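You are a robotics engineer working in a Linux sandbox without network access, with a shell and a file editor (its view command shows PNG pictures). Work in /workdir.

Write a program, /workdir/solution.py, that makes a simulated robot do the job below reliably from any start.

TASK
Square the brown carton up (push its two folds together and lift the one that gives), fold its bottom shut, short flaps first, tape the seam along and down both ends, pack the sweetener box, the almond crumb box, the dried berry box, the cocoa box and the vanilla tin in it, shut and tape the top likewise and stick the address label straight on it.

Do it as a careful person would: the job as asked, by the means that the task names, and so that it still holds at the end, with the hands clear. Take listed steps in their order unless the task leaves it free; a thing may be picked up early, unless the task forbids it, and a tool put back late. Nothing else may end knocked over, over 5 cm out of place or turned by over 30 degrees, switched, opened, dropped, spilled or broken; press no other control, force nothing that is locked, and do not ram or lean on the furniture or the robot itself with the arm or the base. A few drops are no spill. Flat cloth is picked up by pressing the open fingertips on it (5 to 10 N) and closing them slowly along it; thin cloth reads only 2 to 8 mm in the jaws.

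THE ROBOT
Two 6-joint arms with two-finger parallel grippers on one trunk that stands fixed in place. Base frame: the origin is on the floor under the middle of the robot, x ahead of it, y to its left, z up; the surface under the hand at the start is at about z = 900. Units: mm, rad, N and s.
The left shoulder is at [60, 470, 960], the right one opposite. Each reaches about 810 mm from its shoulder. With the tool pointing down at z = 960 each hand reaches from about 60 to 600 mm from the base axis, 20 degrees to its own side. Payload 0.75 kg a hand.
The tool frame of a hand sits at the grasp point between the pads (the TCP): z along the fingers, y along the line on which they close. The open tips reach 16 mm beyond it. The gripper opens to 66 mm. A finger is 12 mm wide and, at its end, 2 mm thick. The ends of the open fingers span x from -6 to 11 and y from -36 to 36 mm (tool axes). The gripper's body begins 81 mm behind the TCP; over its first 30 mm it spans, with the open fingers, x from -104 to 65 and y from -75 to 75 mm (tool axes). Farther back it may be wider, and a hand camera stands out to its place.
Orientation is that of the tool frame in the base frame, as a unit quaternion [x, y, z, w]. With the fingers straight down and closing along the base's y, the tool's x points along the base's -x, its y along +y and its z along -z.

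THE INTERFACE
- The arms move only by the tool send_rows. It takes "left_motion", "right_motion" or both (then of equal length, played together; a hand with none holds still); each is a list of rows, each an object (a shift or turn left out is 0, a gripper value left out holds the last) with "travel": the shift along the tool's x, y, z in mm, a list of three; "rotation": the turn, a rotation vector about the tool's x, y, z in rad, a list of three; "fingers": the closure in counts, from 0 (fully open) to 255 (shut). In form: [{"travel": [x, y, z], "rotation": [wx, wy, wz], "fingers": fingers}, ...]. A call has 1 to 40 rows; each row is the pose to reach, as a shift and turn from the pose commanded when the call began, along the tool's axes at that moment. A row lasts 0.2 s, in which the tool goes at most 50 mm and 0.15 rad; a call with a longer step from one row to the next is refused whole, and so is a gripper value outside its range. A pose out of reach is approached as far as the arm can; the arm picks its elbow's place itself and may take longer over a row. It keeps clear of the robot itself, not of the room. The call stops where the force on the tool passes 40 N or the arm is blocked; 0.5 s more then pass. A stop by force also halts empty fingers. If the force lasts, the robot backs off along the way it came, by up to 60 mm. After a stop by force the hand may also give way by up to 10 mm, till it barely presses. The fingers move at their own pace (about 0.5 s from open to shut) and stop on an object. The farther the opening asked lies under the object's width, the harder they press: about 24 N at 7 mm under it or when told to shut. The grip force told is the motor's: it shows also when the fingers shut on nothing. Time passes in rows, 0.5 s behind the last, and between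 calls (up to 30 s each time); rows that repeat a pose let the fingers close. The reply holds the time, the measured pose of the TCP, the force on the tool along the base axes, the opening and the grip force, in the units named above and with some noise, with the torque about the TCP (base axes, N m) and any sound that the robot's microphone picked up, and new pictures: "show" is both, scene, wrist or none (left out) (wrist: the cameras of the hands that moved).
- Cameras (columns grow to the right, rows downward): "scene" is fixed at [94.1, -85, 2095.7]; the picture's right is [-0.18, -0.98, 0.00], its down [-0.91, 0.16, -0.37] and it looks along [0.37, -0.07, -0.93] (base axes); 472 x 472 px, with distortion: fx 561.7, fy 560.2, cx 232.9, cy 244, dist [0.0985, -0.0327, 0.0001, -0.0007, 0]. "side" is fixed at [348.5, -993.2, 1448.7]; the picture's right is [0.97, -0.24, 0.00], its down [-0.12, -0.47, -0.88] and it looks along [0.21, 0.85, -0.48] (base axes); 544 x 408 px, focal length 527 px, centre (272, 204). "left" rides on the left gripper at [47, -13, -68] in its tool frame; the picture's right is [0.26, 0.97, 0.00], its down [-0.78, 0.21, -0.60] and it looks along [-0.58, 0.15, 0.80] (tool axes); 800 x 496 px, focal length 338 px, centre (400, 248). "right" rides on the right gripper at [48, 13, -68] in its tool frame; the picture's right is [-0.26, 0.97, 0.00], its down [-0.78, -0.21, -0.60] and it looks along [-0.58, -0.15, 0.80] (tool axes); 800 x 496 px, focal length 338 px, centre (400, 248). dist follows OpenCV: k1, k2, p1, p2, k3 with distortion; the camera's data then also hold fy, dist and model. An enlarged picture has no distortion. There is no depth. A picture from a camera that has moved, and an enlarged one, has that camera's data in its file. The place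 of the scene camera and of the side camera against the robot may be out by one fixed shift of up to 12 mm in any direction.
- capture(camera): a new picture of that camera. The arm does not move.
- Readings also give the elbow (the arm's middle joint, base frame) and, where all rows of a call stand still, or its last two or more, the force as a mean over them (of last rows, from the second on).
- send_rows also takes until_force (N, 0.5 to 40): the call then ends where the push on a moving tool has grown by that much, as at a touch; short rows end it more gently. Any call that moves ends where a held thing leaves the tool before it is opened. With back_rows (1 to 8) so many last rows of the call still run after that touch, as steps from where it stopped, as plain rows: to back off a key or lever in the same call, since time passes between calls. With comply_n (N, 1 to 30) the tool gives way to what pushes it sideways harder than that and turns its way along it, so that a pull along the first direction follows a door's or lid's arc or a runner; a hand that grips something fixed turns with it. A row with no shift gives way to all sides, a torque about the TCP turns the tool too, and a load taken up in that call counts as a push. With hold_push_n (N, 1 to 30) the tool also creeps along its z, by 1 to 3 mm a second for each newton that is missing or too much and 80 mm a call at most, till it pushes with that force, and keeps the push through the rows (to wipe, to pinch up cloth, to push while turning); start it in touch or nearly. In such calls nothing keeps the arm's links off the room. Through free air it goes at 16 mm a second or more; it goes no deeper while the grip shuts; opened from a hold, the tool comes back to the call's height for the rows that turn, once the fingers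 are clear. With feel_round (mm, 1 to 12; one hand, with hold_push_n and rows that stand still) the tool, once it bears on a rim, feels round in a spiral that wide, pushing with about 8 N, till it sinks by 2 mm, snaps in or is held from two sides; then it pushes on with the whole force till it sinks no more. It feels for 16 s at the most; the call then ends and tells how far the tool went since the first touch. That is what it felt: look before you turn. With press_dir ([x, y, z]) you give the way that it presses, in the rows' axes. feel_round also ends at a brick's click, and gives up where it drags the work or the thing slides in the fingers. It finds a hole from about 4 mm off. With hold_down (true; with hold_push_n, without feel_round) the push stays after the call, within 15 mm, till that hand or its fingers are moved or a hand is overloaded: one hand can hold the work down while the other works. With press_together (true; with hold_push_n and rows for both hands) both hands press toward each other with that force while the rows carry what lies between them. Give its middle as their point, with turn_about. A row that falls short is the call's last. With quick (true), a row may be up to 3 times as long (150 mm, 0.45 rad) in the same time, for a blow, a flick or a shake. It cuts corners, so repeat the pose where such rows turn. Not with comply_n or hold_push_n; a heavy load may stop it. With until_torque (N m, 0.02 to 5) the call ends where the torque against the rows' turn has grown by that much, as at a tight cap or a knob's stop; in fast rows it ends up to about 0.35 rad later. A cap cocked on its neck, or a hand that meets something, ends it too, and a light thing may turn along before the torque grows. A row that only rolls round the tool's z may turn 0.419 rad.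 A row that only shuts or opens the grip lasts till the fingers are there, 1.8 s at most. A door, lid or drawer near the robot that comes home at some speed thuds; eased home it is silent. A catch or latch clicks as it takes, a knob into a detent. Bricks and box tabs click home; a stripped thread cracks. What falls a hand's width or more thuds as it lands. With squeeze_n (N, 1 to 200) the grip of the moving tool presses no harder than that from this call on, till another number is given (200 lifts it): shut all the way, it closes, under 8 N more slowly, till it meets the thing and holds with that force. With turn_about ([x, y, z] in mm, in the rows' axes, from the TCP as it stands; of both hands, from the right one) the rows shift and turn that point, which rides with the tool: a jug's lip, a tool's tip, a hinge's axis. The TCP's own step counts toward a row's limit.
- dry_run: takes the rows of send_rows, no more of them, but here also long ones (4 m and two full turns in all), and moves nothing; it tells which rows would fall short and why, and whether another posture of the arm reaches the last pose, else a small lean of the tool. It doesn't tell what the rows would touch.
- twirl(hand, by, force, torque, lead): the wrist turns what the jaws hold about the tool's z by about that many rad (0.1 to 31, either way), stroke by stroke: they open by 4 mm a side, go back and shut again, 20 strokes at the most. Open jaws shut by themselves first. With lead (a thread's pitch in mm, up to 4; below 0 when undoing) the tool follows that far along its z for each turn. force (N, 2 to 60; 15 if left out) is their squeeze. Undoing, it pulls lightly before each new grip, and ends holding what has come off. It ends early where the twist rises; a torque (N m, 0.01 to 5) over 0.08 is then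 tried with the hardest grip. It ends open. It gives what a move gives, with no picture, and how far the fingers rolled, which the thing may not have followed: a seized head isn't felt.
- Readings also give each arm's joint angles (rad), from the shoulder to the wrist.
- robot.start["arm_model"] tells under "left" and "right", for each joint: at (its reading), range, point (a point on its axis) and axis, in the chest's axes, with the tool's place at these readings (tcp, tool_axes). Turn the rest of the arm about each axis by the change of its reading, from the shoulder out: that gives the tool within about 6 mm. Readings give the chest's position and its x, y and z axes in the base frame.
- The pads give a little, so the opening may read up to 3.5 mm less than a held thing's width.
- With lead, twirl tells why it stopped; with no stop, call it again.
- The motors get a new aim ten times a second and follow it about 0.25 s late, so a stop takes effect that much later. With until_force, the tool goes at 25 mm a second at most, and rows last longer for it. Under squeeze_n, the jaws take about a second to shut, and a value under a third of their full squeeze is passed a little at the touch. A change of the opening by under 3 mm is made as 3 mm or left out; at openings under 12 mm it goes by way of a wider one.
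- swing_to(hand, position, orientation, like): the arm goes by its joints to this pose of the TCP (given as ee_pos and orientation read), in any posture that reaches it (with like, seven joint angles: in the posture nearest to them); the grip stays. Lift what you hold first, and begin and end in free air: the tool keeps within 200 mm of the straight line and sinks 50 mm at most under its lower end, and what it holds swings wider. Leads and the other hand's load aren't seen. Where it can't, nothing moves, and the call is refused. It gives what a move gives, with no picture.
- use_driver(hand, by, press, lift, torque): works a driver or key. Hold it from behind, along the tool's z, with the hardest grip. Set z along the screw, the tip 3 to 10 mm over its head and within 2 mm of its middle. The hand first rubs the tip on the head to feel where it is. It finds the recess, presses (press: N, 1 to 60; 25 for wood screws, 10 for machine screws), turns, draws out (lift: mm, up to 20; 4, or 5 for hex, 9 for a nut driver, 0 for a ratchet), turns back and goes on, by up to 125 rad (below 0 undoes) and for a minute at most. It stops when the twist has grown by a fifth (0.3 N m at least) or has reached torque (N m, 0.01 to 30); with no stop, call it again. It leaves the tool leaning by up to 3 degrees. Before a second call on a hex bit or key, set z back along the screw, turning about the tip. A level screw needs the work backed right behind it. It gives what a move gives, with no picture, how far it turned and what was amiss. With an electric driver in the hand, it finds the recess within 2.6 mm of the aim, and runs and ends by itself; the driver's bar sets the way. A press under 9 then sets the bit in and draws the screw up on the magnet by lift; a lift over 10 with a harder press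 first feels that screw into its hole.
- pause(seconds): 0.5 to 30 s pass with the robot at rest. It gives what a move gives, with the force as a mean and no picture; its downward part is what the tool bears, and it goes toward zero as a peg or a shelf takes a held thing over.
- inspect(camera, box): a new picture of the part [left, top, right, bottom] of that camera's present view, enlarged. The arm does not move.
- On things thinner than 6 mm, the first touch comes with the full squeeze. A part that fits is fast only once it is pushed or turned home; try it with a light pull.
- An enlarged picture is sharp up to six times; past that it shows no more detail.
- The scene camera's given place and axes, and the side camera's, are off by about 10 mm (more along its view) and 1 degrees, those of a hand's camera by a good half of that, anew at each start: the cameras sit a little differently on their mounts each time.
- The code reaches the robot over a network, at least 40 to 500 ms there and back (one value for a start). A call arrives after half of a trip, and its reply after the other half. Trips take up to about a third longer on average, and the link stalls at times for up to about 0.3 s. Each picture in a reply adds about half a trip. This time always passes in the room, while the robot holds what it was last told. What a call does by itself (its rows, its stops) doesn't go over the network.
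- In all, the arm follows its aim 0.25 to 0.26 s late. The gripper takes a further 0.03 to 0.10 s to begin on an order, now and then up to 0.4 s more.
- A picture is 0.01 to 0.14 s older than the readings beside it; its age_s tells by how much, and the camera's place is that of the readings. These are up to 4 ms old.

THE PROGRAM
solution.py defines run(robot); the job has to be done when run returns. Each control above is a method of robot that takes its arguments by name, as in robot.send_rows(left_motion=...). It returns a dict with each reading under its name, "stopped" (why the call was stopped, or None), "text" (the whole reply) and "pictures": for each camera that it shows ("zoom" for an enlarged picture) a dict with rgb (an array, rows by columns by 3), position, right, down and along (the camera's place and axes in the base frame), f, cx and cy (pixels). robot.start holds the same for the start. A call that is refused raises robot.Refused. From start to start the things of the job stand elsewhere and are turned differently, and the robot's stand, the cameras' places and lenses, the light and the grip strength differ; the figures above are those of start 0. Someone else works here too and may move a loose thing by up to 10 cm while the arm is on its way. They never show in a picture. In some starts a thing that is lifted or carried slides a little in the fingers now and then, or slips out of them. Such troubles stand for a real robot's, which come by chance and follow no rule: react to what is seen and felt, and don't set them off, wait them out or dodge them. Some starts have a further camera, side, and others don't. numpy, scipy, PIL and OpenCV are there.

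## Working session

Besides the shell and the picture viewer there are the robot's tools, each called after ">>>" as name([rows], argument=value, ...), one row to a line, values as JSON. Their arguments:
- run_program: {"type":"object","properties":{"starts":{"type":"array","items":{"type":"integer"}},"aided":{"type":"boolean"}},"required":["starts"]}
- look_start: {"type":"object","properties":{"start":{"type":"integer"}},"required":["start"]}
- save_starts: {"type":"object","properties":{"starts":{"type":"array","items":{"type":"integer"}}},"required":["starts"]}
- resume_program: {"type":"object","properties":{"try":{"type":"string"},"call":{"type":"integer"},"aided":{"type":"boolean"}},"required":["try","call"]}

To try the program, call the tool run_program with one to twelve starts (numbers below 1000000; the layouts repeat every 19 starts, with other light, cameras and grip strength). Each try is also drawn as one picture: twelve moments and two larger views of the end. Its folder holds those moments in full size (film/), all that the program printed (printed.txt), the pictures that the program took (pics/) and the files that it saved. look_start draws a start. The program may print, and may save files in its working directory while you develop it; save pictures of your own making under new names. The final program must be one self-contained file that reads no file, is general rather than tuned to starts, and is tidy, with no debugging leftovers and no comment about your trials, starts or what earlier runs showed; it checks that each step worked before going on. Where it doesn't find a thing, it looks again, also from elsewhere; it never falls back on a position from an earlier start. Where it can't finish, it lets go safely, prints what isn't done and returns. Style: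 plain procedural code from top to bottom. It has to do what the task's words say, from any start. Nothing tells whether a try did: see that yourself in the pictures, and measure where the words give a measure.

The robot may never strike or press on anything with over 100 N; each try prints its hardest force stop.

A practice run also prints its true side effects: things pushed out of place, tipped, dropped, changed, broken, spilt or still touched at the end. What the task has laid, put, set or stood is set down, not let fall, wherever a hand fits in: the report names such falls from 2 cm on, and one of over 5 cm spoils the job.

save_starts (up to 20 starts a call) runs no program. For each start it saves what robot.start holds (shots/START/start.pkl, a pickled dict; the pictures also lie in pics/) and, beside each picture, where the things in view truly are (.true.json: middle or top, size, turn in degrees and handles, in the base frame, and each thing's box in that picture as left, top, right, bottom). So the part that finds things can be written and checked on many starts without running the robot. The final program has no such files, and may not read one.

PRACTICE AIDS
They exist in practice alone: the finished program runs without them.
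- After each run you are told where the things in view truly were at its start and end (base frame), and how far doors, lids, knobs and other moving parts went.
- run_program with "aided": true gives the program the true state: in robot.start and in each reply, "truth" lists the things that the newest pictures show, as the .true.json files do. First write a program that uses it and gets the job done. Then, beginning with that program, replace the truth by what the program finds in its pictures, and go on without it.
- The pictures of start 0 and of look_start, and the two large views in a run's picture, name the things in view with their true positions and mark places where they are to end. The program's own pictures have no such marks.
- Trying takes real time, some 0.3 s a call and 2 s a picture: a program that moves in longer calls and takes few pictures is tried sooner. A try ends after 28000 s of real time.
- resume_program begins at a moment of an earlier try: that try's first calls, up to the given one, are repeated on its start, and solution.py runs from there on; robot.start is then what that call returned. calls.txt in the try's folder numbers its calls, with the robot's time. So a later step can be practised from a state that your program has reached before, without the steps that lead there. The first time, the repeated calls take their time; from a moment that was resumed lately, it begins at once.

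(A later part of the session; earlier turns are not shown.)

View /workdir/runs/094_start78/film.png

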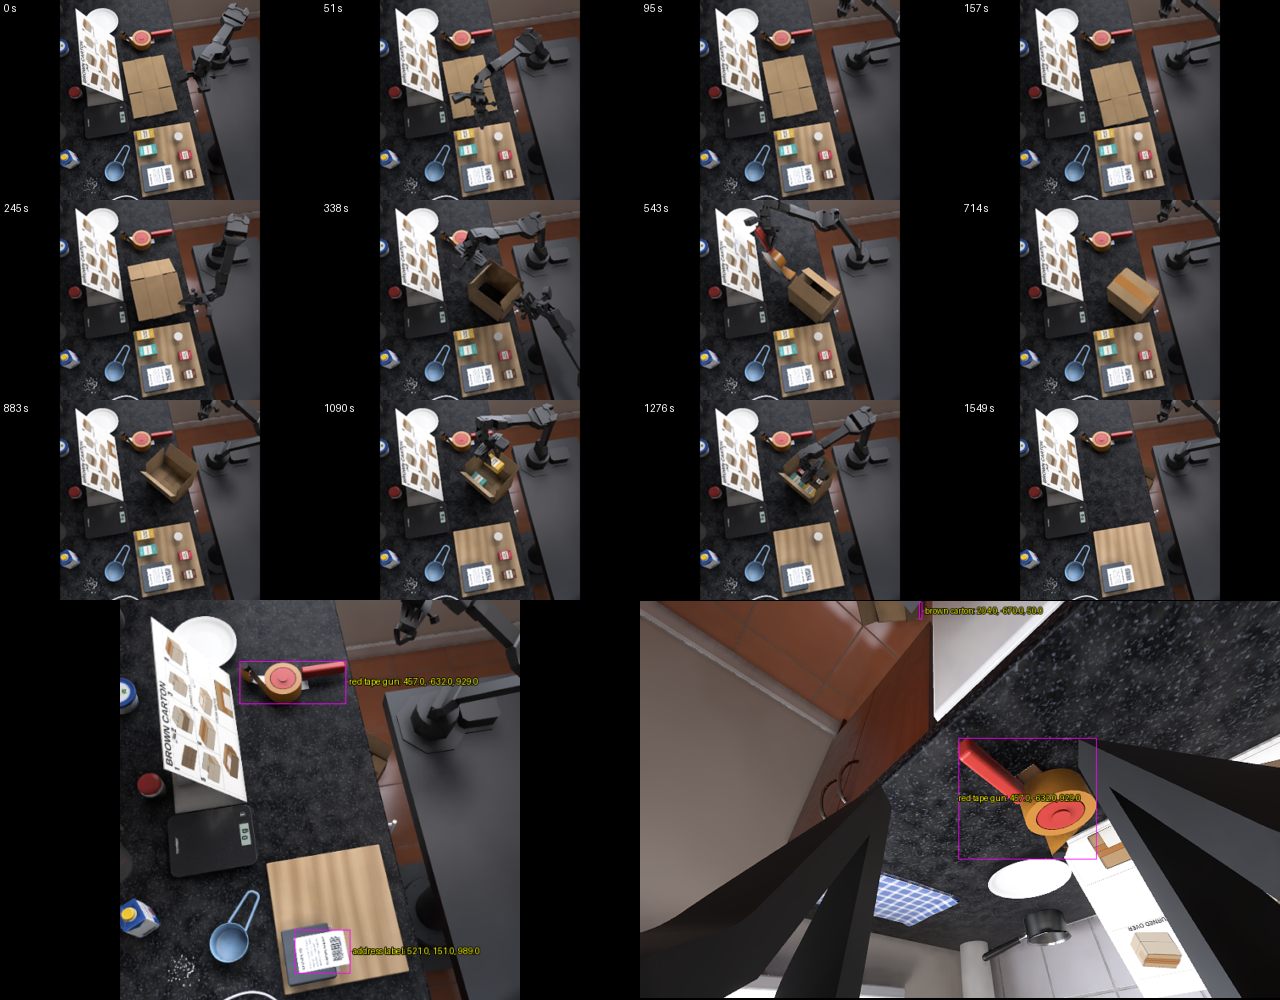

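View /workdir/runs/094_start79/film.png

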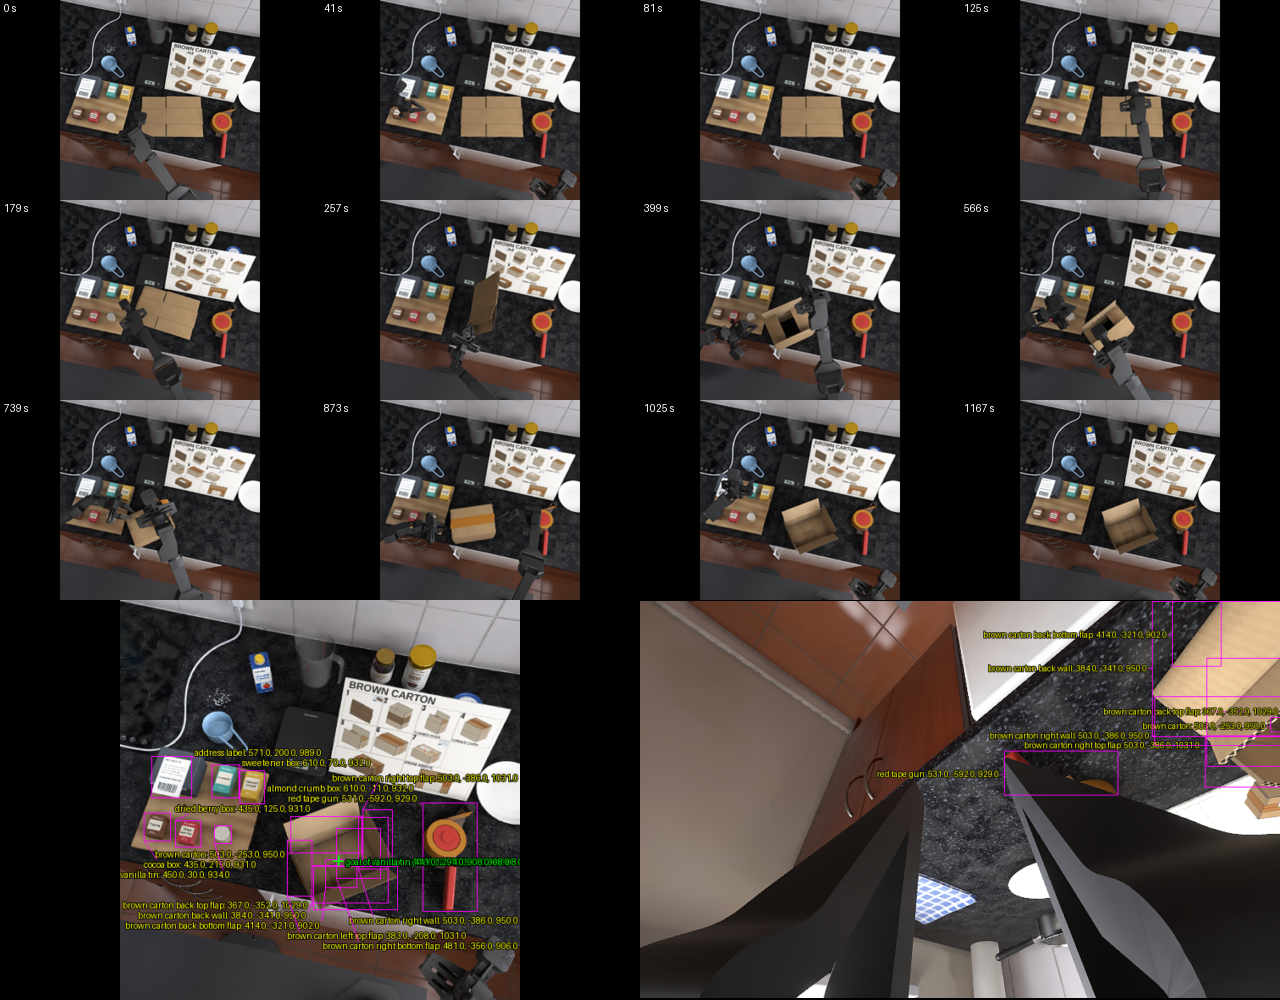

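View /workdir/runs/094_start81/film.png

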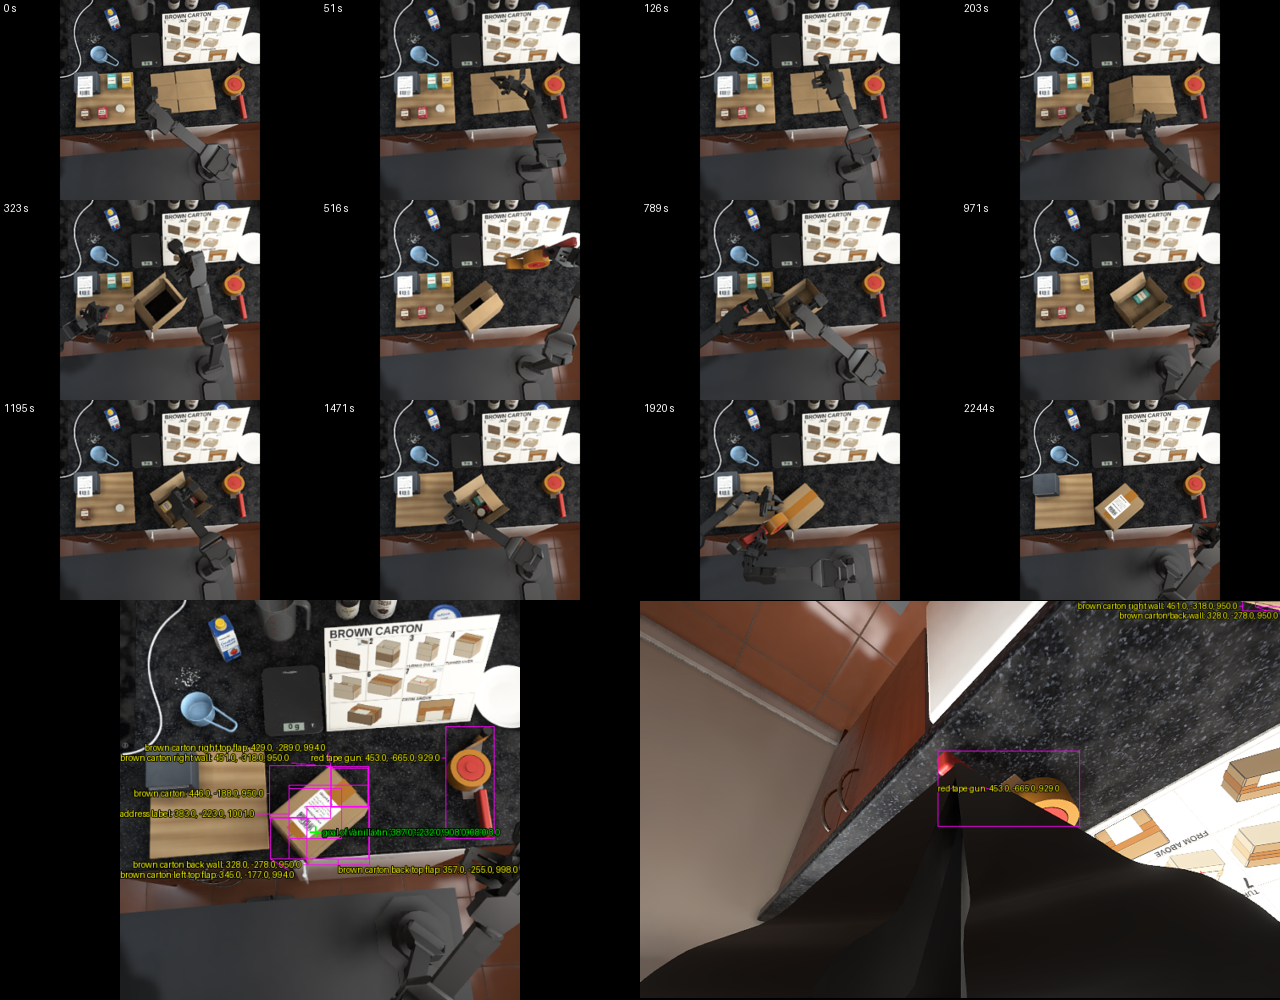

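```bash
cd /workdir && cat src/f_pack.py src/z_run.py
```

```text
# ---------------------------------------------------------------- turning the carton over

def turn_over():
    """Clamps the carton by its ends, just under its centre of gravity, and rolls it over in the air.

    The right fingertips grip the card, as they stand square on it; the left ones only back it.
    """
    see_carton('bottom', 90, 90)
    slide_to(S['turning'], 'bottom', by_end_walls)
    carton = see_carton('bottom', 90, 90)
    pivot = 92

    def clamp(height, dip, roll, gap=0, force=0):
        hands = by_end_walls(carton, height, gap, force)
        return {'left': by_end_walls(carton, height + 6, gap, force)['left'],
                'right': (hands['right'][0], carton[1] @ aim(90, dip, roll), *hands['right'][2:])}

    landing = LID['bottom'] - pivot
    swing(**clamp(210, 8, 270, 45))
    move(speed=20, **clamp(pivot, 8, 270, 18))
    settle('left', 'right')
    move(speed=5, keep_trim=True, **together([clamp(pivot, 8, 270), clamp(pivot, 8, 270, 0, 12)]))
    rel('left', 'clamp'); rel('right'); cart()  #D
    move(speed=10, keep_trim=True, **clamp(180, 0, 270, 0, 12))
    rel('left', 'lifted'); rel('right'); cart()  #D
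    move(spin=6, keep_trim=True, **together(clamp(180, 0, roll, 0, 12) for roll in (225, 180, 135, 90)))
    cart('rolled')  #D
    move(speed=8, keep_trim=True, **together([clamp(115, 8, 90, 0, 12), clamp(landing - 5, 8, 90, 0, 12)]))
    rep('left', 'down'); rep('right'); cart()  #D
    move(speed=6, keep_trim=True, **together([clamp(landing, 8, 90), clamp(landing + 5, 8, 90, 22)]))
    cart('free')  #D
    move(**clamp(210, 8, 90, 45))
    park('left', 'right')


def splay_long_flaps():
    """Bends the top's long flaps outward to make room: the right hand pinches one, the left hooks the other."""
    carton, rest = S['carton'], -S['flaps'][::2]

    def bending(angles, gap, rise=0, newtons=0):
        far = on_flap(HALF_WIDTH, LID['top'] + LONG_HINGE, -angles[0], 56, -gap)
        near = on_flap(HALF_WIDTH, LID['top'] + LONG_HINGE, -angles[1], 52 + rise)
        return {'left': (at(carton, far[0], 42, far[1] + rise), carton[1] @ aim(-100, 44), 0,
                         newtons * carton[1] @ vec(cos(angles[0]), 0, -sin(angles[0]))),
                'right': (at(carton, -near[0], 38, near[1]), carton[1] @ ry(-angles[1]) @ aim(-90, 85))}

    swing(left=bending(rest, 24, 70)['left'], right=(*bending(rest, 24, 70)['right'], 44))
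    move(speed=15, **bending(rest, 24, 35))
    settle('left', 'right')
    move(speed=12, **bending(rest, 24))
    jaws('right', 0)
    if holds('right', CARD):
        move(speed=6, spin=4, **together(bending(angles, 7, 0, min(6, k * 10 / 3))
                                         for k, angles in enumerate(np.linspace(rest, SPLAY / 0.58, 7))))
        wait(6)
        rep('left', 'splay'); rep('right'); cart()  #D
        rest = vec(SPLAY, SPLAY)
        move(speed=10, spin=5, **bending(rest, 14))
    jaws('right', 26)
    move(speed=15, left=bending(rest - 10, 24, 70)['left'], right=back_off('right', 70))
    cart('splayed')  #D
    park('left', 'right')


def open_top():
    """Turns the carton over, splays its long flaps and brings it to where it is packed."""
    see_board()
    plan_places()
    for attempt in range(3):
        turn_over()
        if not bottom_is_up():
            break
        require(attempt < 2, 'the carton could not be turned over')
    ckpt('flipped')  #D
    bring_to(S['bench'], 'top', 0, 0, 25)
    for attempt in range(3):
        splay_long_flaps()
        see_carton('top', 0, -SPLAY, (-55, 15))
        if S['flaps'][::2].max() < -14:
            break
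        require(attempt < 2, 'the long flaps would not stay open')
    bring_to(S['packing'], 'top', 0, S['flaps'][::2])


# ---------------------------------------------------------------- packing

BITE, LEAN = 13, 13   # how far the fingertips reach under an item's top, and its lean as it goes in


def packing_grip(name):
    """A grip is the hand's turn against the item, its dip, its offset along the item and its lean sideways."""
    return 0, 76 if name.endswith('tin') else 63, 0, 0


def at_item(name, frame, grip, rise=0):
    turn, dip, offset, lean = grip
    return at(frame, offset, 0, ITEMS[name][0][2] - BITE) + rise * UP, frame[1] @ rx(lean) @ aim(turn, dip)


def ways_round(name, frame):
    """The frames in which an item looks the same."""
    turns = range(-60, 121, 15) if name.endswith('tin') else (0, 180)
    return [(frame[0], frame[1] @ rz(turn)) for turn in turns]


def room_for(hand, name, frame, grip, things):
    """The hand's clearance on its way down to an item; negative where it doesn't reach."""
    if not all(reachable(hand, *at_item(name, frame, grip, rise)) for rise in (0, 45)):
        return -99
    return min(clearance(hand, *at_item(name, frame, grip, rise), OPEN, things) for rise in (0, 30))


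def direct_way(name, frame, things):
    """The item's frame in which the right hand can take it for packing, if there is one."""
    rooms = [(room_for('right', name, way, packing_grip(name), things), way) for way in ways_round(name, frame)]
    room, way = max(rooms, key=lambda r: min(r[0], 12) - abs(wrap(heading(r[1][1][:, 0]) - 45)) / 100)
    return way if room > 5 else None


def free_spots(name):
    """Places where an item can stand, wholly on the board or wholly off it."""
    for x, y, turn in itertools.product(np.arange(S['edge'] + 60, 600, 20), range(-460, 260, 20), range(-60, 91, 15)):
        inside = BOARD[:2] / 2 - np.abs(local(S['board'], vec(x, y, 0))[:2])
        extent = np.abs(S['board'][1].T @ rz(turn))[:2, :2] @ ITEMS[name][0][:2] / 2
        if (inside > extent).all() or (inside < -extent - 15).any():
            yield flat_frame(x, y, turn, TABLE + BOARD[2] * (inside > 0).all())


def plan_relay(name, frame, things):
    """A hand, its grip and a spot, to bring an item to where the right hand can take it for packing."""
    size, picks = ITEMS[name][0], []
    later = [(turn, *packing_grip(name)[1:]) for turn in (-12, 12)]
    grips = itertools.product((0, 8, -8, 16, -16), (63, 55, 48, 42), (0, -size[0] / 4), (0, 9, -9))
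    for grip, hand, way in itertools.product(grips, SHOULDER, ways_round(name, frame)[::3 if size[0] == size[1] else 1]):
        room = room_for(hand, name, way, grip, things)
        if room > 3:
            picks.append((abs(grip[0]) / 2 - grip[1] / 6 - grip[2] / 7 + abs(grip[3]) / 3 - min(room, 14), hand, way, grip))
    spots = [spot for spot in sorted(free_spots(name), key=lambda spot: norm(spot[0] - frame[0]))
             if all(stretch('right', *at_item(name, spot, grip, 45)) < REACH - 8 for grip in later)]
    picks.sort(key=lambda pick: pick[0])
    for _, hand, way, grip in picks[:3] + picks[3::8]:
        for spot in spots:
            corners = vec([(*at(spot, x * size[0] / 2, y * size[1] / 2, 28), 0) for x in (-1, 0, 1) for y in (-1, 1)])
            if (room_for(hand, name, spot, grip, things[1:]) > 12 and min(distance(corners, t) for t in things) > 13
                    and all(room_for('right', name, spot, other, things[1:]) > 12 for other in later)):
                return hand, way, grip, spot
    raise Failed(f'the {name} is out of reach')


def holds_item(hand, name):
    return ITEMS[name][0].min() - 4.5 < width(hand) < OPEN - 2.5


def pick(hand, name, frame, grip):
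    """Takes an item and lifts it; tells whether the hand holds it."""
    swing(**{hand: (*at_item(name, frame, grip, 150), OPEN)})
    move(**{hand: at_item(name, frame, grip, 40)})
    settle(hand)
    if still_there(frame, find_item_ahead(name, look_by_hand(hand), frame), (27, 11)):
        move(speed=10, **{hand: at_item(name, frame, grip)})
        settle(hand)
        jaws(hand, 0)
    rep(hand, 'pick ' + name); tell(name)  #D
    if holds_item(hand, name):
        S[hand]['weight'] = ITEMS[name][0].prod() / 150000
        move(speed=18, **{hand: at_item(name, frame, grip, 150)})
        tell(name, 'lifted')  #D
        if holds_item(hand, name):
            return True
    S[hand].update(EMPTY)
    jaws(hand, OPEN)
    move(**{hand: at_item(name, frame, grip, 150)})
    park(hand)
    return False


def relay(name, things):
    hand, way, grip, spot = plan_relay(name, S[name], things)
    print('   relay', name, hand, grip, spot[0], round(heading(spot[1][:, 0])))  #D
    if not pick(hand, name, way, grip):
        return
    swing(speed=35, **{hand: at_item(name, spot, grip, 150)})
    move(**{hand: at_item(name, spot, grip, 14)})
    settle(hand)
    if holds_item(hand, name):
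        lower_until_stopped(hand, 35)
    S[hand].update(EMPTY)
    move(speed=5, **{hand: (where(hand)[0], goal(hand)[1])})
    jaws(hand, OPEN)
    S[name] = spot
    move(**{hand: at_item(name, spot, grip, 150)})
    tell(name, 'relayed')  #D
    park(hand)


def put_in(name):
    """Lowers the item in the right hand to its place in the carton, leaning so that the fingers clear the wall."""
    size, (across, along) = ITEMS[name]

    def pose(share, rise):
        axes = S['carton'][1] @ ry(-np.sign(across) * LEAN * share) @ rz(-90 if along < 0 else 90)
        foot = at(S['carton'], across * share, along * (1 + share) / 2, FLOOR + size[1] / 2 * sin(LEAN))
        return at_item(name, (foot, axes), packing_grip(name), rise)

    move(right=above('right', goal('right'), 55))
    swing(speed=35, right=pose(0, 205))
    move(speed=18, right=[pose(0.2, 110), pose(0.7, 62), pose(1, 46)])
    settle('right')
    rep('right', 'over'); tell(name); cart()  #D
    move(speed=8, keep_trim=True, right=pose(1, 6))
    if holds_item('right', name):
        lower_until_stopped('right', 30, 4)
    rep('right', 'in %.1f' % (where('right')[0] - pose(1, 0)[0])[2]); tell(name); cart()  #D
    held = holds_item('right', name)
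    S['right'].update(EMPTY)
    move(speed=5, right=(where('right')[0] + UP, goal('right')[1]))
    jaws('right', width('right') + 10)
    move(speed=10, right=[pose(1, max(25, (goal('right')[0] - pose(1, 0)[0])[2] + 15)), pose(0.7, 62)])
    move(right=pose(0, 190))
    tell(name, 'packed'); cart()  #D
    park('right')
    return held


def pack(name):
    for attempt in range(8):
        require(attempt < 7, f'the {name} could not be packed')
        carton = see_carton('top', 0, -SPLAY)
        see_board([other for other in ITEMS if other in S])
        if (np.abs(local(carton, S[name][0])[:2]) < (HALF_WIDTH, HALF_LENGTH)).all():
            break
        things = surroundings(name) + carton_blocks(carton, 'top', S['flaps'])
        way = direct_way(name, S[name], things)
        if way is None:
            relay(name, things)
        elif pick('right', name, way, packing_grip(name)) and put_in(name):
            break
    del S[name]

# ---------------------------------------------------------------- the job

STEPS = [('find the things', calibrate),
         ('square the carton up', square_up),
         ('fold the bottom shut', fold_bottom),
         ('tape the bottom', lambda: tape('bottom')),
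         ('turn the carton over', open_top),
         *((f'pack the {name}', lambda name=name: pack(name)) for name in ITEMS),
         ('fold the top shut', fold_top),
         ('tape the top', lambda: tape('top')),
         ('stick the label on', stick_label)]


def let_go(hand):
    """Sets down what a hand carries, and takes the hand away."""
    restart_arm(hand)
    if S[hand]['weight']:
        lower_until_stopped(hand, 400, 12)
        S[hand].update(EMPTY)
    if norm(goal(hand)[0] - PARK[hand][0]) > 40:
        jaws(hand, width(hand) + 20)
        lift_off(hand, 130)
        park(hand)


def run(robot):
    S.update({'robot': robot, 'read': dict(robot.start), 'heard': [], 'left undone': []})
    note_cameras(robot.start['pictures'])
    for hand in SHOULDER:
        restart_arm(hand)
    dev_begin(robot)  #D
    for k, (what, step) in enumerate(STEPS):
        if k < S.get('step', 0): continue  #D
        try:
            step()
            S['step'] = k + 1; ckpt(what.replace(' ', '_'))  #D
            if k == UNTIL: return  #D
        except OutOfTime: return print('! OUT OF TIME')  #D
        except (Failed, robot.Refused) as trouble:
            dev_failed(what, trouble)  #D
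            print(f'Stopped: {trouble}.')
            S['left undone'] += [what for what, _ in STEPS[k:]]
            break
    print('Not done: ' + ', '.join(S['left undone']) if S['left undone'] else 'The carton is packed, taped and labelled.')
    for hand in SHOULDER:
        try:
            let_go(hand)
        except OutOfTime: return print('! OUT OF TIME')  #D
        except (Failed, robot.Refused) as trouble:
            print(f'The {hand} hand stays where it is: {trouble}.')
```

```bash
cd /workdir && cat src/d_steps.py
```

```text
# ---------------------------------------------------------------- helpers for the steps

def back_off(hand, by, rise=0):
    """The pose that much farther back along the fingers, and higher."""
    return shifted(hand, -by * goal(hand)[1][:, 2] + rise * UP)


def moved_with(pose, old, new):
    """The pose of a hand that takes the frame old to new."""
    turn = new[1] @ old[1].T
    return new[0] + turn @ (pose[0] - old[0]), turn @ pose[1]


def plan_places():
    """Where the carton is squared and where it stands: right of the board, clear of the gun."""
    x = max(S['board'][0][0], 470)
    board_edge = S['board'][0][1] - BOARD[1] / 2
    gun_edge = S['gun'][0][1] + 63
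    S['prying'] = max(455, S['edge'] + 165), min(board_edge - 18, -60)
    S['squaring'] = flat_frame(x - 35, min(board_edge - 62, 10), 0)
    S['creasing'] = flat_frame(x - 20, max(board_edge - 175, min(board_edge - 110, gun_edge + 270)), 0)
    centre = vec(x - 85, min(board_edge - 135, -195), TABLE)
    S['bench'] = centre, rz(heading(centre - SHOULDER['right']))
    S['turning'] = flat_frame(centre[0] + 10, max(centre[1] - 12, min(board_edge - 147, gun_edge + 305)), 18)
    S['packing'] = vec(centre[0], min(board_edge - 255, -240), TABLE), S['bench'][1]


# ---------------------------------------------------------------- squaring the carton up

LIP, SLOT = 228.0, 185.0   # from the left fold: where the upper flap overhangs the lower, and where it is held
SKEW = -7                 # the right hand's turn in the plane of the flap that it holds


def at_flap(flat, along, depth, height, skew):
    """The open right hand with its lower fingertip that far in from the flat carton's near edge."""
    R = flat[1] @ aim(0, 32, -90) @ ry(skew)
    return at(flat, depth - FLAT_REACH, -along, height) - R[:, 1] * OPEN / 2, R, OPEN


def left_tip_at(points, azimuths):
    """The shut left hand with its fingertips at the first of some low points that leaves it room."""
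    things, tilts = surroundings()[1:], [aim(*a) for a in itertools.product(azimuths, (58, 52, 47, 43), (0, 30, -30))]
    for point in points:
        rooms = [(clearance('left', point, R, 0, things), R) for R in tilts
                 if stretch('left', point + 15 * UP, R) < REACH - 2]
        room, R = max(rooms, key=lambda r: min(r[0], 16) - r[1][2, 2], default=(0, None))
        if room > 8:
            return point, R, 0


def prying_way(flat, skew, table=0):
    """Along the table to the lower flap's edge, up over it, and in under the upper flap."""
    return [at_flap(flat, along, depth, table + height, turn) for along, depth, height, turn in (
        (LIP, -18, 4, skew), (LIP, -13, 1, skew), (LIP, 10, 1, skew), (LIP, 11, 4, skew), (LIP, 14, 7, skew),
        (LIP - 8, 21, 8, skew), (SLOT, 34, 10, SKEW))]


def plan_prying(flat):
    """The left hand's pose on the flat carton and the right hand's skew, if both hands get there."""
    def easy(p, R, _):
        q = inverse('right', p, R)
        return q is not None and q[4] > .25 and -2.6 < q[3] < 0 and stretch('right', p, R) > 190

    press = left_tip_at([at(flat, across, -along, 9) for along in (85, 70, 55, 42) for across in (-35, -85)],
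                        range(-80, -29, 10))
    for skew in (-8, 0, 10, 20):
        if (press and at(flat, -18 - FLAT_REACH, -LIP, 0)[0] > S['edge'] + 8
                and all(easy(*pose) for pose in prying_way(flat, skew) + [at_flap(flat, LIP, -18, 110, skew)])):
            return press, skew


def touch_down(point):
    """Sets the shut right fingers down at a point, and gives their height there."""
    R = aim(heading(point - SHOULDER['right']), 82)
    swing(right=(point + 110 * UP, R, 0))
    move(speed=25, right=(point + 16 * UP, R))
    settle('right')
    return lower_until_stopped('right', 35)


def turn_flat(flat):
    """Turns the flat carton straight by a push on one end of a long edge, where there is room for that."""
    middle, angle, pushes = at(flat, 0, -FLAT_HALF, 0), -4 - heading(flat[1][:, 0]), []
    for side, offset in itertools.product((1, -1), (155, 130, 105)):
        arm = flat[1] @ vec(-side * (FLAT_REACH + 7), -side * np.sign(angle) * offset, 0)
        travel = side * flat[1][:, 0] * np.radians(abs(angle)) * 115**2 / offset
        way = [middle + t * rz(t * angle / 2) @ travel + rz(t * angle) @ arm for t in np.linspace(0, 1, 5)]
        way.insert(0, way[0] - 16 * unit(travel))
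        poses = [(p + 5 * UP, aim(heading(p - SHOULDER['right']), 82), 0) for p in way]
        if way[0][0] > S['edge'] + 10 and all(
                reachable('right', *p) and clearance('right', *p, surroundings()[1:]) > 14 for p in poses):
            pushes.append((abs((middle + travel)[0] - S['prying'][0]), way, middle + travel))
    if not pushes:
        return None
    _, way, middle = min(pushes, key=lambda push: push[0])
    print('shove', way[0], way[-1], angle)  #D
    height = touch_down(way[0]) + 3 - TABLE
    R = goal('right')[1]
    move(speed=9, right=[(p + height * UP, R) for p in way])
    move(speed=25, right=[(way[-1] + 8 * unit(way[0] - way[1]) + up * UP, R) for up in (14, 130)])
    return middle + FLAT_HALF * rz(-4)[:, 1], rz(-4)


def beside_board(flat, x):
    """The flat carton with its middle at x, and as near to the board as it fits."""
    y = S['prying'][1] - FLAT_REACH * abs(flat[1][1, 0])
    return vec(x + FLAT_HALF * flat[1][0, 1], y, TABLE), flat[1]


def drag_flat(flat, target):
    """Presses on the flat carton's middle and slides it along."""
    print('shove drag', flat[0], target[0], heading(flat[1][:, 0]))  #D
    touch_down(at(flat, 0, -FLAT_HALF, 11))
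    end = where('right')[0] + target[0] - flat[0]
    for _ in range(3):
        rest = (end - where('right')[0]) * (1, 1, 0)
        if norm(rest) > 3:
            move(speed=10, keep_trim=True, right=shifted('right', rest))
    lift_off('right', 120)
    return target


def pinch_upper_layer():
    """Holds the flat carton down, slides a finger between its layers and takes the upper long flap."""
    expected = None
    for _ in range(8):
        flat = see_flat(expected)
        plan = plan_prying(flat)
        if plan is None:
            target = beside_board(flat, S['prying'][0])
            if abs(heading(flat[1][:, 0]) + 4) < 6 or plan_prying((target[0] - 6 * Y, target[1])):
                expected = drag_flat(flat, target)
            else:
                expected = turn_flat(flat) or drag_flat(flat, beside_board(flat, S['edge'] + 215))
            park('right')
            continue
        (point, R, _), skew = plan
        swing(left=above('left', (point, R, 0), 120), right=at_flap(flat, LIP, -18, 110, skew))
        move(speed=22, left=(point + 14 * UP, R), right=at_flap(flat, LIP, -18, 18, skew))
        settle('left', 'right')
        move(speed=8, keep_trim=True, left=[(point, R), (point, R, 0, -9 * UP)])
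        lower_until_stopped('right', 38)
        tip, R = where('right')
        table = (tip + R[:, 1] * OPEN / 2)[2] - TABLE
        rep('left', 'press'); rep('right', 'table %.1f' % table); cart()  #D
        move(speed=4, keep_trim=True, right=prying_way(flat, skew, table))
        rep('right', 'in'); cart()  #D
        shut_slowly('right')
        rep('right', 'pinch'); cart()  #D
        held = holds('right', CARD)
        if not held:
            jaws('right', OPEN)
            move(speed=10, right=[at_flap(flat, LIP, -30, table + 8, skew), at_flap(flat, LIP, -30, 110, skew)])
        if held:
            move(speed=6, right=shifted('right', -12 * UP))
        lift_off('left', 120)
        if held:
            return see_flat(flat)
        park('left', 'right')
    raise Failed('the upper layer of the flat carton could not be pinched')


def shut_slowly(hand):
    p, R, opening, _ = goal(hand)
    play({hand: [(p, R, opening * t) for t in np.linspace(1, 0, 8)[1:]]}, True)


def push_folds_together(flat):
    """Holds the left fold while the upper layer, with the right fold, is lifted and pushed at it."""
    move(speed=10, spin=2.5, right=moved_with(goal('right'), flat, S['squaring']))
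    cart('placed')  #D
    along = S['squaring'][1][:, 1]
    stop = left_tip_at([at(S['squaring'], across, -15, 9) for across in (-30, -42, -60, -80)], (-75, -65, -55))
    require(stop, 'the left hand does not reach the left fold')
    point, R, _ = stop
    swing(left=above('left', stop, 110))
    move(speed=20, left=(point + 18 * UP, R))
    settle('left')
    move(speed=6, keep_trim=True, left=[(point, R), (point, R, 0, -8 * UP)])
    rep('left', 'stop'); cart()  #D
    start, held = goal('right')[:2]

    def opened(angle, wall):
        outward = along * sin(wall) + UP * cos(wall)
        return {'right': (start + SHORT_WALL * (along * (1 - cos(angle)) + UP * sin(angle)), held),
                'left': (point + 17 * (along * (1 - cos(wall)) + UP * sin(wall)) + 4 * (outward - UP), R, 0,
                         -(8 - wall / 20) * unit(outward + UP))}

    move(speed=8, keep_trim=True, **together(opened(a, 0.85 * a) for a in range(12, 73, 12)))
    wait(6)
    rep('right', 'arc'); rep('left'); cart()  #D
    require(holds('right', CARD), 'the carton slipped from the fingers')
    move(speed=10, keep_trim=True, **together(opened(a, a) for a in (56, 40)))
    move(speed=12, left=above('left', (where('left')[0] + 12 * along, R, 0), 20),
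         right=shifted('right', -35 * along + 15 * UP))
    cart('sprung')  #D
    lift_off('left', 110)
    park('left')


def crease_corners():
    """Leans the open tube on its left fold and bends it past square, so that it stays square."""
    def leaning(angle, roll, lift=0):
        frame = S['creasing'][0] + (lift + 1) * UP, rx(-roll)
        return (at(frame, -82, SHORT_WALL * (1 - cos(angle)) - SLOT, SHORT_WALL * sin(angle) + 6),
                frame[1] @ aim(0, 10, -90) @ ry(SKEW))

    for _ in range(3):
        move(speed=20, spin=5, right=leaning(40, 60, 35))
        cart('leaning')  #D
        move(speed=11, spin=3.5, right=[leaning(*a) for a in (
            (40, 60), (55, 60), (75, 55), (95, 40), (115, 22), (130, 8), (149, 3))])
        wait(8)
        rep('right', 'over'); cart()  #D
        bent = lag('right')[2] < 26
        move(speed=12, right=[leaning(115, 4), leaning(90, 4, 10), leaning(90, 0, 50)])
        cart('hang')  #D
        require(holds('right', CARD), 'the carton slipped from the fingers')
        if bent:
            return
    raise Failed('the carton would not bend square')


def stand_bottom_up():
    """Turns the tube's near end up and stands it as near to its place as the arm reaches."""
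    centre, axes = S['bench']

    def holding(back, lift, dip, along=60):
        return (at((centre, axes), SHORT_WALL / 2 - back, along, LID['bottom'] + 33 + lift),
                axes @ aim(0, dip, -90) @ ry(SKEW))

    while not reachable('right', *holding(8, 20, 88, 68)):
        centre = centre - 5 * axes[:, 0]
    p = goal('right')[0]
    high = vec(p[0], (p[1] + holding(0, 0, 0)[0][1]) / 2, 1200)
    move(speed=25, spin=5, right=[(high - 40 * UP, aim(5, 20, -90) @ ry(SKEW)),
                                  (high, aim(20, 50, -90) @ ry(SKEW)), holding(60, 85, 72)])
    cart('up')  #D
    move(speed=9, spin=3, right=[holding(40, 48, 80), holding(16, 28, 86), holding(8, 20, 88)])
    lower_until_stopped('right', 45, 4)
    rep('right', 'stood'); cart()  #D
    move(speed=5, right=[(where('right')[0] + shift * axes[:, 1], goal('right')[1]) for shift in (0, 8)])
    jaws('right', 22)
    move(speed=12, right=back_off('right', 55))
    cart('free')  #D
    del S['flat']
    S.update(carton=(centre, axes), end='bottom', flaps=np.zeros(4))
    park('right')


def holding_short_flap(end, side, across, angle=0, radius=52):
    out, up = on_flap(HALF_LENGTH, LID[end] + SHORT_HINGE, angle, radius)
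    return at(S['carton'], across, side * out, up), S['carton'][1] @ rx(side * angle) @ aim(0, 82)


def pinch_short_flap(end, side, across):
    swing(right=(*holding_short_flap(end, side, across, 0, 108), 44))
    settle('right')
    move(speed=12, right=holding_short_flap(end, side, across))
    jaws('right', 0)
    return holds('right', CARD)


def drag_to(place):
    move(speed=9, spin=2.5, right=moved_with(goal('right'), S['carton'], place))
    S['carton'] = place


def by_end_walls(frame, height, gap=0, force=0):
    """Both hands, shut, at the carton's end walls."""
    along, reach = frame[1][:, 1], HALF_LENGTH + CARD / 2 + gap
    return {'left': (at(frame, 0, reach, height), frame[1] @ aim(-90, 33), 0, -force * along),
            'right': (at(frame, 0, -reach, height), frame[1] @ aim(62, 40), 0, force * along)}


def by_long_walls(frame, height, gap=0, force=0):
    """The open right hand at the near wall, and the shut left one opposite the middle between its fingertips."""
    across, reach = frame[1][:, 0], HALF_WIDTH + 6 + gap
    return {'left': (at(frame, reach, 60, height), frame[1] @ aim(-110, 36), 0, -force * across),
            'right': (at(frame, -reach, 60, height), frame[1] @ aim(0, 48), OPEN, force * across)}


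def slide_to(place, end, clamp):
    """Clamps the carton and moves it. Slanting fingertips slide on the card, so it follows only the way they press."""
    carton, height = S['carton'], LID[end] - 22
    swing(**{h: above(h, pose, 105) for h, pose in clamp(carton, height, 30).items()})
    move(speed=20, **clamp(carton, height, 20))
    settle('left', 'right', within=3)
    move(speed=6, keep_trim=True, **together([clamp(carton, height), clamp(carton, height, 0, 4)]))
    move(speed=7, spin=2, **clamp(place, height, 0, 4))
    rel('left', 'slid'); rel('right'); cart()  #D
    move(speed=12, **together([clamp(place, height), clamp(place, height, 22),
                               {h: above(h, pose, 105) for h, pose in clamp(place, height, 30).items()}]))
    S['carton'] = place
    park('left', 'right')


def bring_to(place, end, short, long, within=16):
    """Finds the carton and, if need be, moves it to a place: by a short flap if they stand up."""
    aimed_turn = 0
    for attempt in range(5):
        carton = see_carton(end, short, long)
        across, along, _ = local(carton, place[0])
        turn = wrap(heading(place[1][:, 0]) - heading(carton[1][:, 0]))
        if max(abs(across), abs(along), abs(turn) * 2.5) < within * (1 + attempt / 4):
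            return
        if not short:
            if pinch_short_flap(end, -1, 0):
                drag_to(place)
            jaws('right', 30)
            move(speed=15, right=shifted('right', 55 * UP))
            park('right')
        elif (max(abs(across), abs(turn) * 2.5) > min(abs(along), within)
              and stretch('left', *by_long_walls(carton, LID[end] - 22)['left'][:2]) < REACH + 12):
            aimed_turn += np.clip(turn, -5, 5) * (attempt > 0)
            slide_to((place[0], rz(aimed_turn) @ place[1]), end, by_long_walls)
        else:
            slide_to((at(carton, 0, along, 0), place[1]), end, by_end_walls)
    raise Failed('the carton could not be brought to its place')


def square_up():
    plan_places()
    push_folds_together(pinch_upper_layer())
    ckpt('open')  #D
    crease_corners()
    stand_bottom_up()


# ---------------------------------------------------------------- folding flaps

SPLAY = 35   # how far the top's long flaps rest outward while the carton is packed


def on_short_flap(end, side, angle, radius, opening=OPEN):
    """The right hand, upright, with its inner fingertip on a short flap and its outer one off the carton."""
    out, up = on_flap(HALF_LENGTH, LID[end] + SHORT_HINGE, angle, radius, 1.5)
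    return at(S['carton'], 20, side * (out + opening / 2), up), S['carton'][1] @ aim(0, 80), opening


def crease_short_flap(end, side):
    """Presses a short flap far in, as it springs back by two fifths: at its wall, or else down to the items."""
    squeeze = [on_short_flap(end, side, 130 + 22 * t, 42, OPEN - 45 * t) for t in np.linspace(0, 1, 8)]
    if end == 'top':
        squeeze = [on_short_flap(end, side, angle, 44) for angle in (133, 138, 143)]
    move(speed=7, right=[on_short_flap(end, side, a, r) for a, r in ((90, 46), (112, 43), (130, 42))])
    cart('130')  #D
    play({'right': squeeze})
    wait(9)
    rep('right', 'squeezed'); cart()  #D
    play({'right': squeeze[::-2] + squeeze[:1]})
    move(speed=15, right=[on_short_flap(end, side, *a) for a in ((105, 42), (80, 42), (35, 100), (20, 108))])
    cart('free')  #D


def bend_short_flap(end, side, long):
    """Pinches a short flap, draws the carton to its place by it, and bends it half way in."""
    for _ in range(3):
        see_carton(end, 0, long)
        bent = pinch_short_flap(end, side, 22)
        if bent:
            drag_to(S['bench'])
            move(speed=8, spin=4, right=[holding_short_flap(end, side, 22, a) for a in range(10, 51, 10)])
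            wait(3)
            rep('right', 'bent'); cart()  #D
            bent = width('right') < 8
            move(speed=9, spin=5, right=[holding_short_flap(end, side, 22, a) for a in (40, 28 * bent)])
        jaws('right', 26)
        move(speed=15, right=back_off('right', 60))
        cart('free')  #D
        park('right')
        if bent:
            return
    raise Failed('a short flap would not bend')


def push_short_flaps_in(end, bent):
    """Pushes both short flaps in at once, so that the light carton stays where it is."""
    def left(angle, radius, outside=4):
        out, up = on_flap(HALF_LENGTH, LID[end] + SHORT_HINGE, angle, radius, outside)
        force = S['carton'][1] @ vec(0, -cos(angle), -sin(angle)) * max(0, angle - 25) / 25
        return at(S['carton'], 20, out, up), S['carton'][1] @ aim(-90, 37, 90), 0, force

    def right(angle, radius, outside=0):
        p, R, opening = on_short_flap(end, -1, angle, radius)
        return p - outside * S['carton'][1][:, 1], R, opening

    swing(left=left(0, 110, 70), right=right(0, 110, 10))
    move(speed=20, left=left(bent - 15, 54, 14), right=right(bent - 15, 54, 12))
    settle('left', 'right')
    cart('ready')  #D
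    angles = range(bent - 5, 81, 10)
    move(speed=6, left=[left(a, 54 - a / 15) for a in angles],
         right=[right(a, 54 - a / 15, max(0, 7 - max(a, 20) / 4)) for a in angles])
    cart('80')  #D
    move(speed=6, left=left(100, 47), right=right(90, 46))
    rep('left', 'in')  #D
    crease_short_flap(end, -1)
    move(speed=15, left=[left(80, 47)[:3], left(50, 50)[:3], left(20, 70, 70)])
    park('left', 'right')


def fold_short_flap(end, side, rest):
    swing(right=on_short_flap(end, side, rest - 25, 110))
    move(speed=20, right=on_short_flap(end, side, rest - 12, 50))
    settle('right')
    move(speed=7, right=[on_short_flap(end, side, angle, 47) for angle in range(int(rest) + 10, 80, 20)])
    crease_short_flap(end, side)
    park('right')


def fold_short_flaps(end, long):
    """Folds both short flaps, while the long ones stand at that angle."""
    for side in (1, -1):
        bend_short_flap(end, side, long)
    see_carton(end, 25, long)
    push_short_flaps_in(end, 25)
    see_carton(end, 70, long)
    fold_short_flap(end, 1, 60)
    for _ in range(3):
        see_carton(end, 70, long)
        side, rest = min(zip((1, -1), S['flaps'][1::2]), key=lambda flap: flap[1])
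        if rest > 58:
            return
        fold_short_flap(end, side, rest)
    require(rest > 40, 'a short flap would not stay in')


def by_long_flap(end, hand, inward, up, push=(0, 0)):
    """The shut left hand by the far flap, or the open right one by the near flap; it pushes inward and down."""
    side, axes = MIRROR[hand], S['carton'][1]
    R, opening, along, half_thickness = (aim(-90, 36), 0, 78, 10) if hand == 'left' else (aim(0, 88), OPEN - 6, 60, 0)
    point = at(S['carton'], side * (inward - half_thickness - HALF_WIDTH), along, LID[end] + LONG_HINGE + up)
    return point, axes @ R, opening, axes @ vec(side * push[0], 0, -push[1])


def on_long_flap(end, hand, angle, outside=0, newtons=0):
    out, up = on_flap(0, 0, angle, 56, outside + (1 if hand == 'left' else 7 - max(angle, 0) / 18))
    return by_long_flap(end, hand, -out, up, (newtons * cos(angle), newtons * sin(angle)))


def crease_long_flap(end, hand, rest, backed_at, newtons):
    """Folds a long flap shut and lets it spring back, while the other hand backs the opposite side."""
    other = next(h for h in SHOULDER if h != hand)

    def backing(gap, push=0):
        return by_long_walls(S['carton'], LID[end] + backed_at, gap, push)[other]

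    def pushing(pose):
        return {hand: pose, other: backing(0, 0.75 * abs(pose[3] @ S['carton'][1][:, 0]))}

    edge, (height, shut) = FLAP * sin(min(rest, 0)), (55, 99) if hand == 'left' else (50, 93)
    way = [by_long_flap(end, hand, inward, height, (push, push / 3))
           for inward, push in ((edge - 40, 0), (edge - 16, 0), (edge / 2 - 5, 5), (8, 6), (27, newtons - 2))]
    if rest > 25:
        way = [on_long_flap(end, hand, rest - 12, outside) for outside in (22, 4)]
    swing(**{h: by_long_flap(end, h, -50 + edge * (h == hand), 115) for h in SHOULDER})
    move(speed=20, **{hand: way[0], other: backing(24)})
    settle('left', 'right', within=5, rounds=1)
    move(speed=6, keep_trim=True, **together(map(pushing, way[1:])))
    rel(hand, 'broken'); rel(other); cart()  #D
    move(speed=5, keep_trim=True, **together(pushing(on_long_flap(end, hand, angle, 0, newtons))
                                             for angle in (45, 55, 65, 80, shut) if angle > rest))
    rel(hand, 'shut'); rel(other); cart()  #D
    wait(4)
    away = [on_long_flap(end, hand, *a) for a in ((88,), (70, 5), (50, 10), (20, 30))]
    if hand == 'left':
        away[1:] = [by_long_flap(end, hand, *a) for a in ((48, 40), (40, 80), (0, 95))]
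    move(speed=12, **{hand: away, other: [backing(0), backing(0), backing(0), backing(25)]})
    cart('gable')  #D
    move(**{h: by_long_flap(end, h, -50, 115) for h in SHOULDER})
    park('left', 'right')


def fold_long_flap(end, hand, backed_at):
    """Creases the near flap with the right hand or the far one with the left, until it is seen to stay bent."""
    side = NEAR if hand == 'right' else FAR
    for newtons in (8.5, 11, 13, None):
        rest = see_long_flap(end, side)
        if rest > (47 if newtons else 40):
            return
        require(newtons, 'a long flap would not fold')
        centre, axes = S['carton']
        turn = wrap(heading(S['bench'][1][:, 0]) - heading(axes[:, 0]))
        S['carton'] = centre, rz(np.clip(turn, -7, 7)) @ axes
        crease_long_flap(end, hand, rest, backed_at, newtons)
        S['flaps'][side] = 50


def fold_bottom():
    fold_short_flaps('bottom', 0)
    ckpt('short')  #D
    fold_long_flap('bottom', 'right', 6)
    fold_long_flap('bottom', 'left', -14)


def trap_short_flaps(rest):
    """Wedges the top's short flaps down with the open right hand, while the left bends the far flap over them."""
    carton = S['carton']
    gap, R = at(carton, -30, 0, LID['top'] + SHORT_HINGE), carton[1] @ aim(0, 80)

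    def holding(angle, back=0):
        out, up = on_flap(HALF_WIDTH, LID['top'] + LONG_HINGE, angle, 46)
        axes = carton[1] @ ry(-angle) @ aim(-90, 26)
        return at(carton, out, 72, up) - back * axes[:, 2], axes

    swing(right=(gap + 110 * UP, R, OPEN), left=(*holding(rest, 110), 44))
    move(speed=20, right=(gap + 32 * UP, R), left=holding(rest, 55))
    settle('left', 'right', within=2.5)
    move(speed=8, right=(gap - 27 * UP, R), left=holding(rest))
    jaws('left', 0)
    rel('right', 'wedge'); rel('left'); cart()  #D
    if holds('left', CARD):
        move(speed=7, spin=3.5, left=[holding(angle) for angle in np.linspace(rest, 72, 12)[1:]])
        wait(5)
        rel('left', 'bent'); rep('left'); cart()  #D
        move(speed=9, spin=5, left=[holding(angle) for angle in (60, 50, 40)])
        rest = 40
    jaws('left', 24)
    move(speed=15, left=holding(rest, 75), right=(gap + 40 * UP, R))
    cart('free')  #D
    move(left=shifted('left', 70 * UP), right=(gap + 110 * UP, R))
    park('left', 'right')


def fold_top():
    see_board()
    plan_places()
    fold_short_flaps('top', -SPLAY)
    ckpt('topshort')  #D
    for attempt in range(4):
        rest = see_long_flap('top', FAR)
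        if rest > 28:
            break
        require(attempt < 3, 'the short flaps would not stay down')
        trap_short_flaps(rest)
        S['flaps'][FAR] = 35
    ckpt('trapped')  #D
    fold_long_flap('top', 'right', -20)
    fold_long_flap('top', 'left', -20)
```

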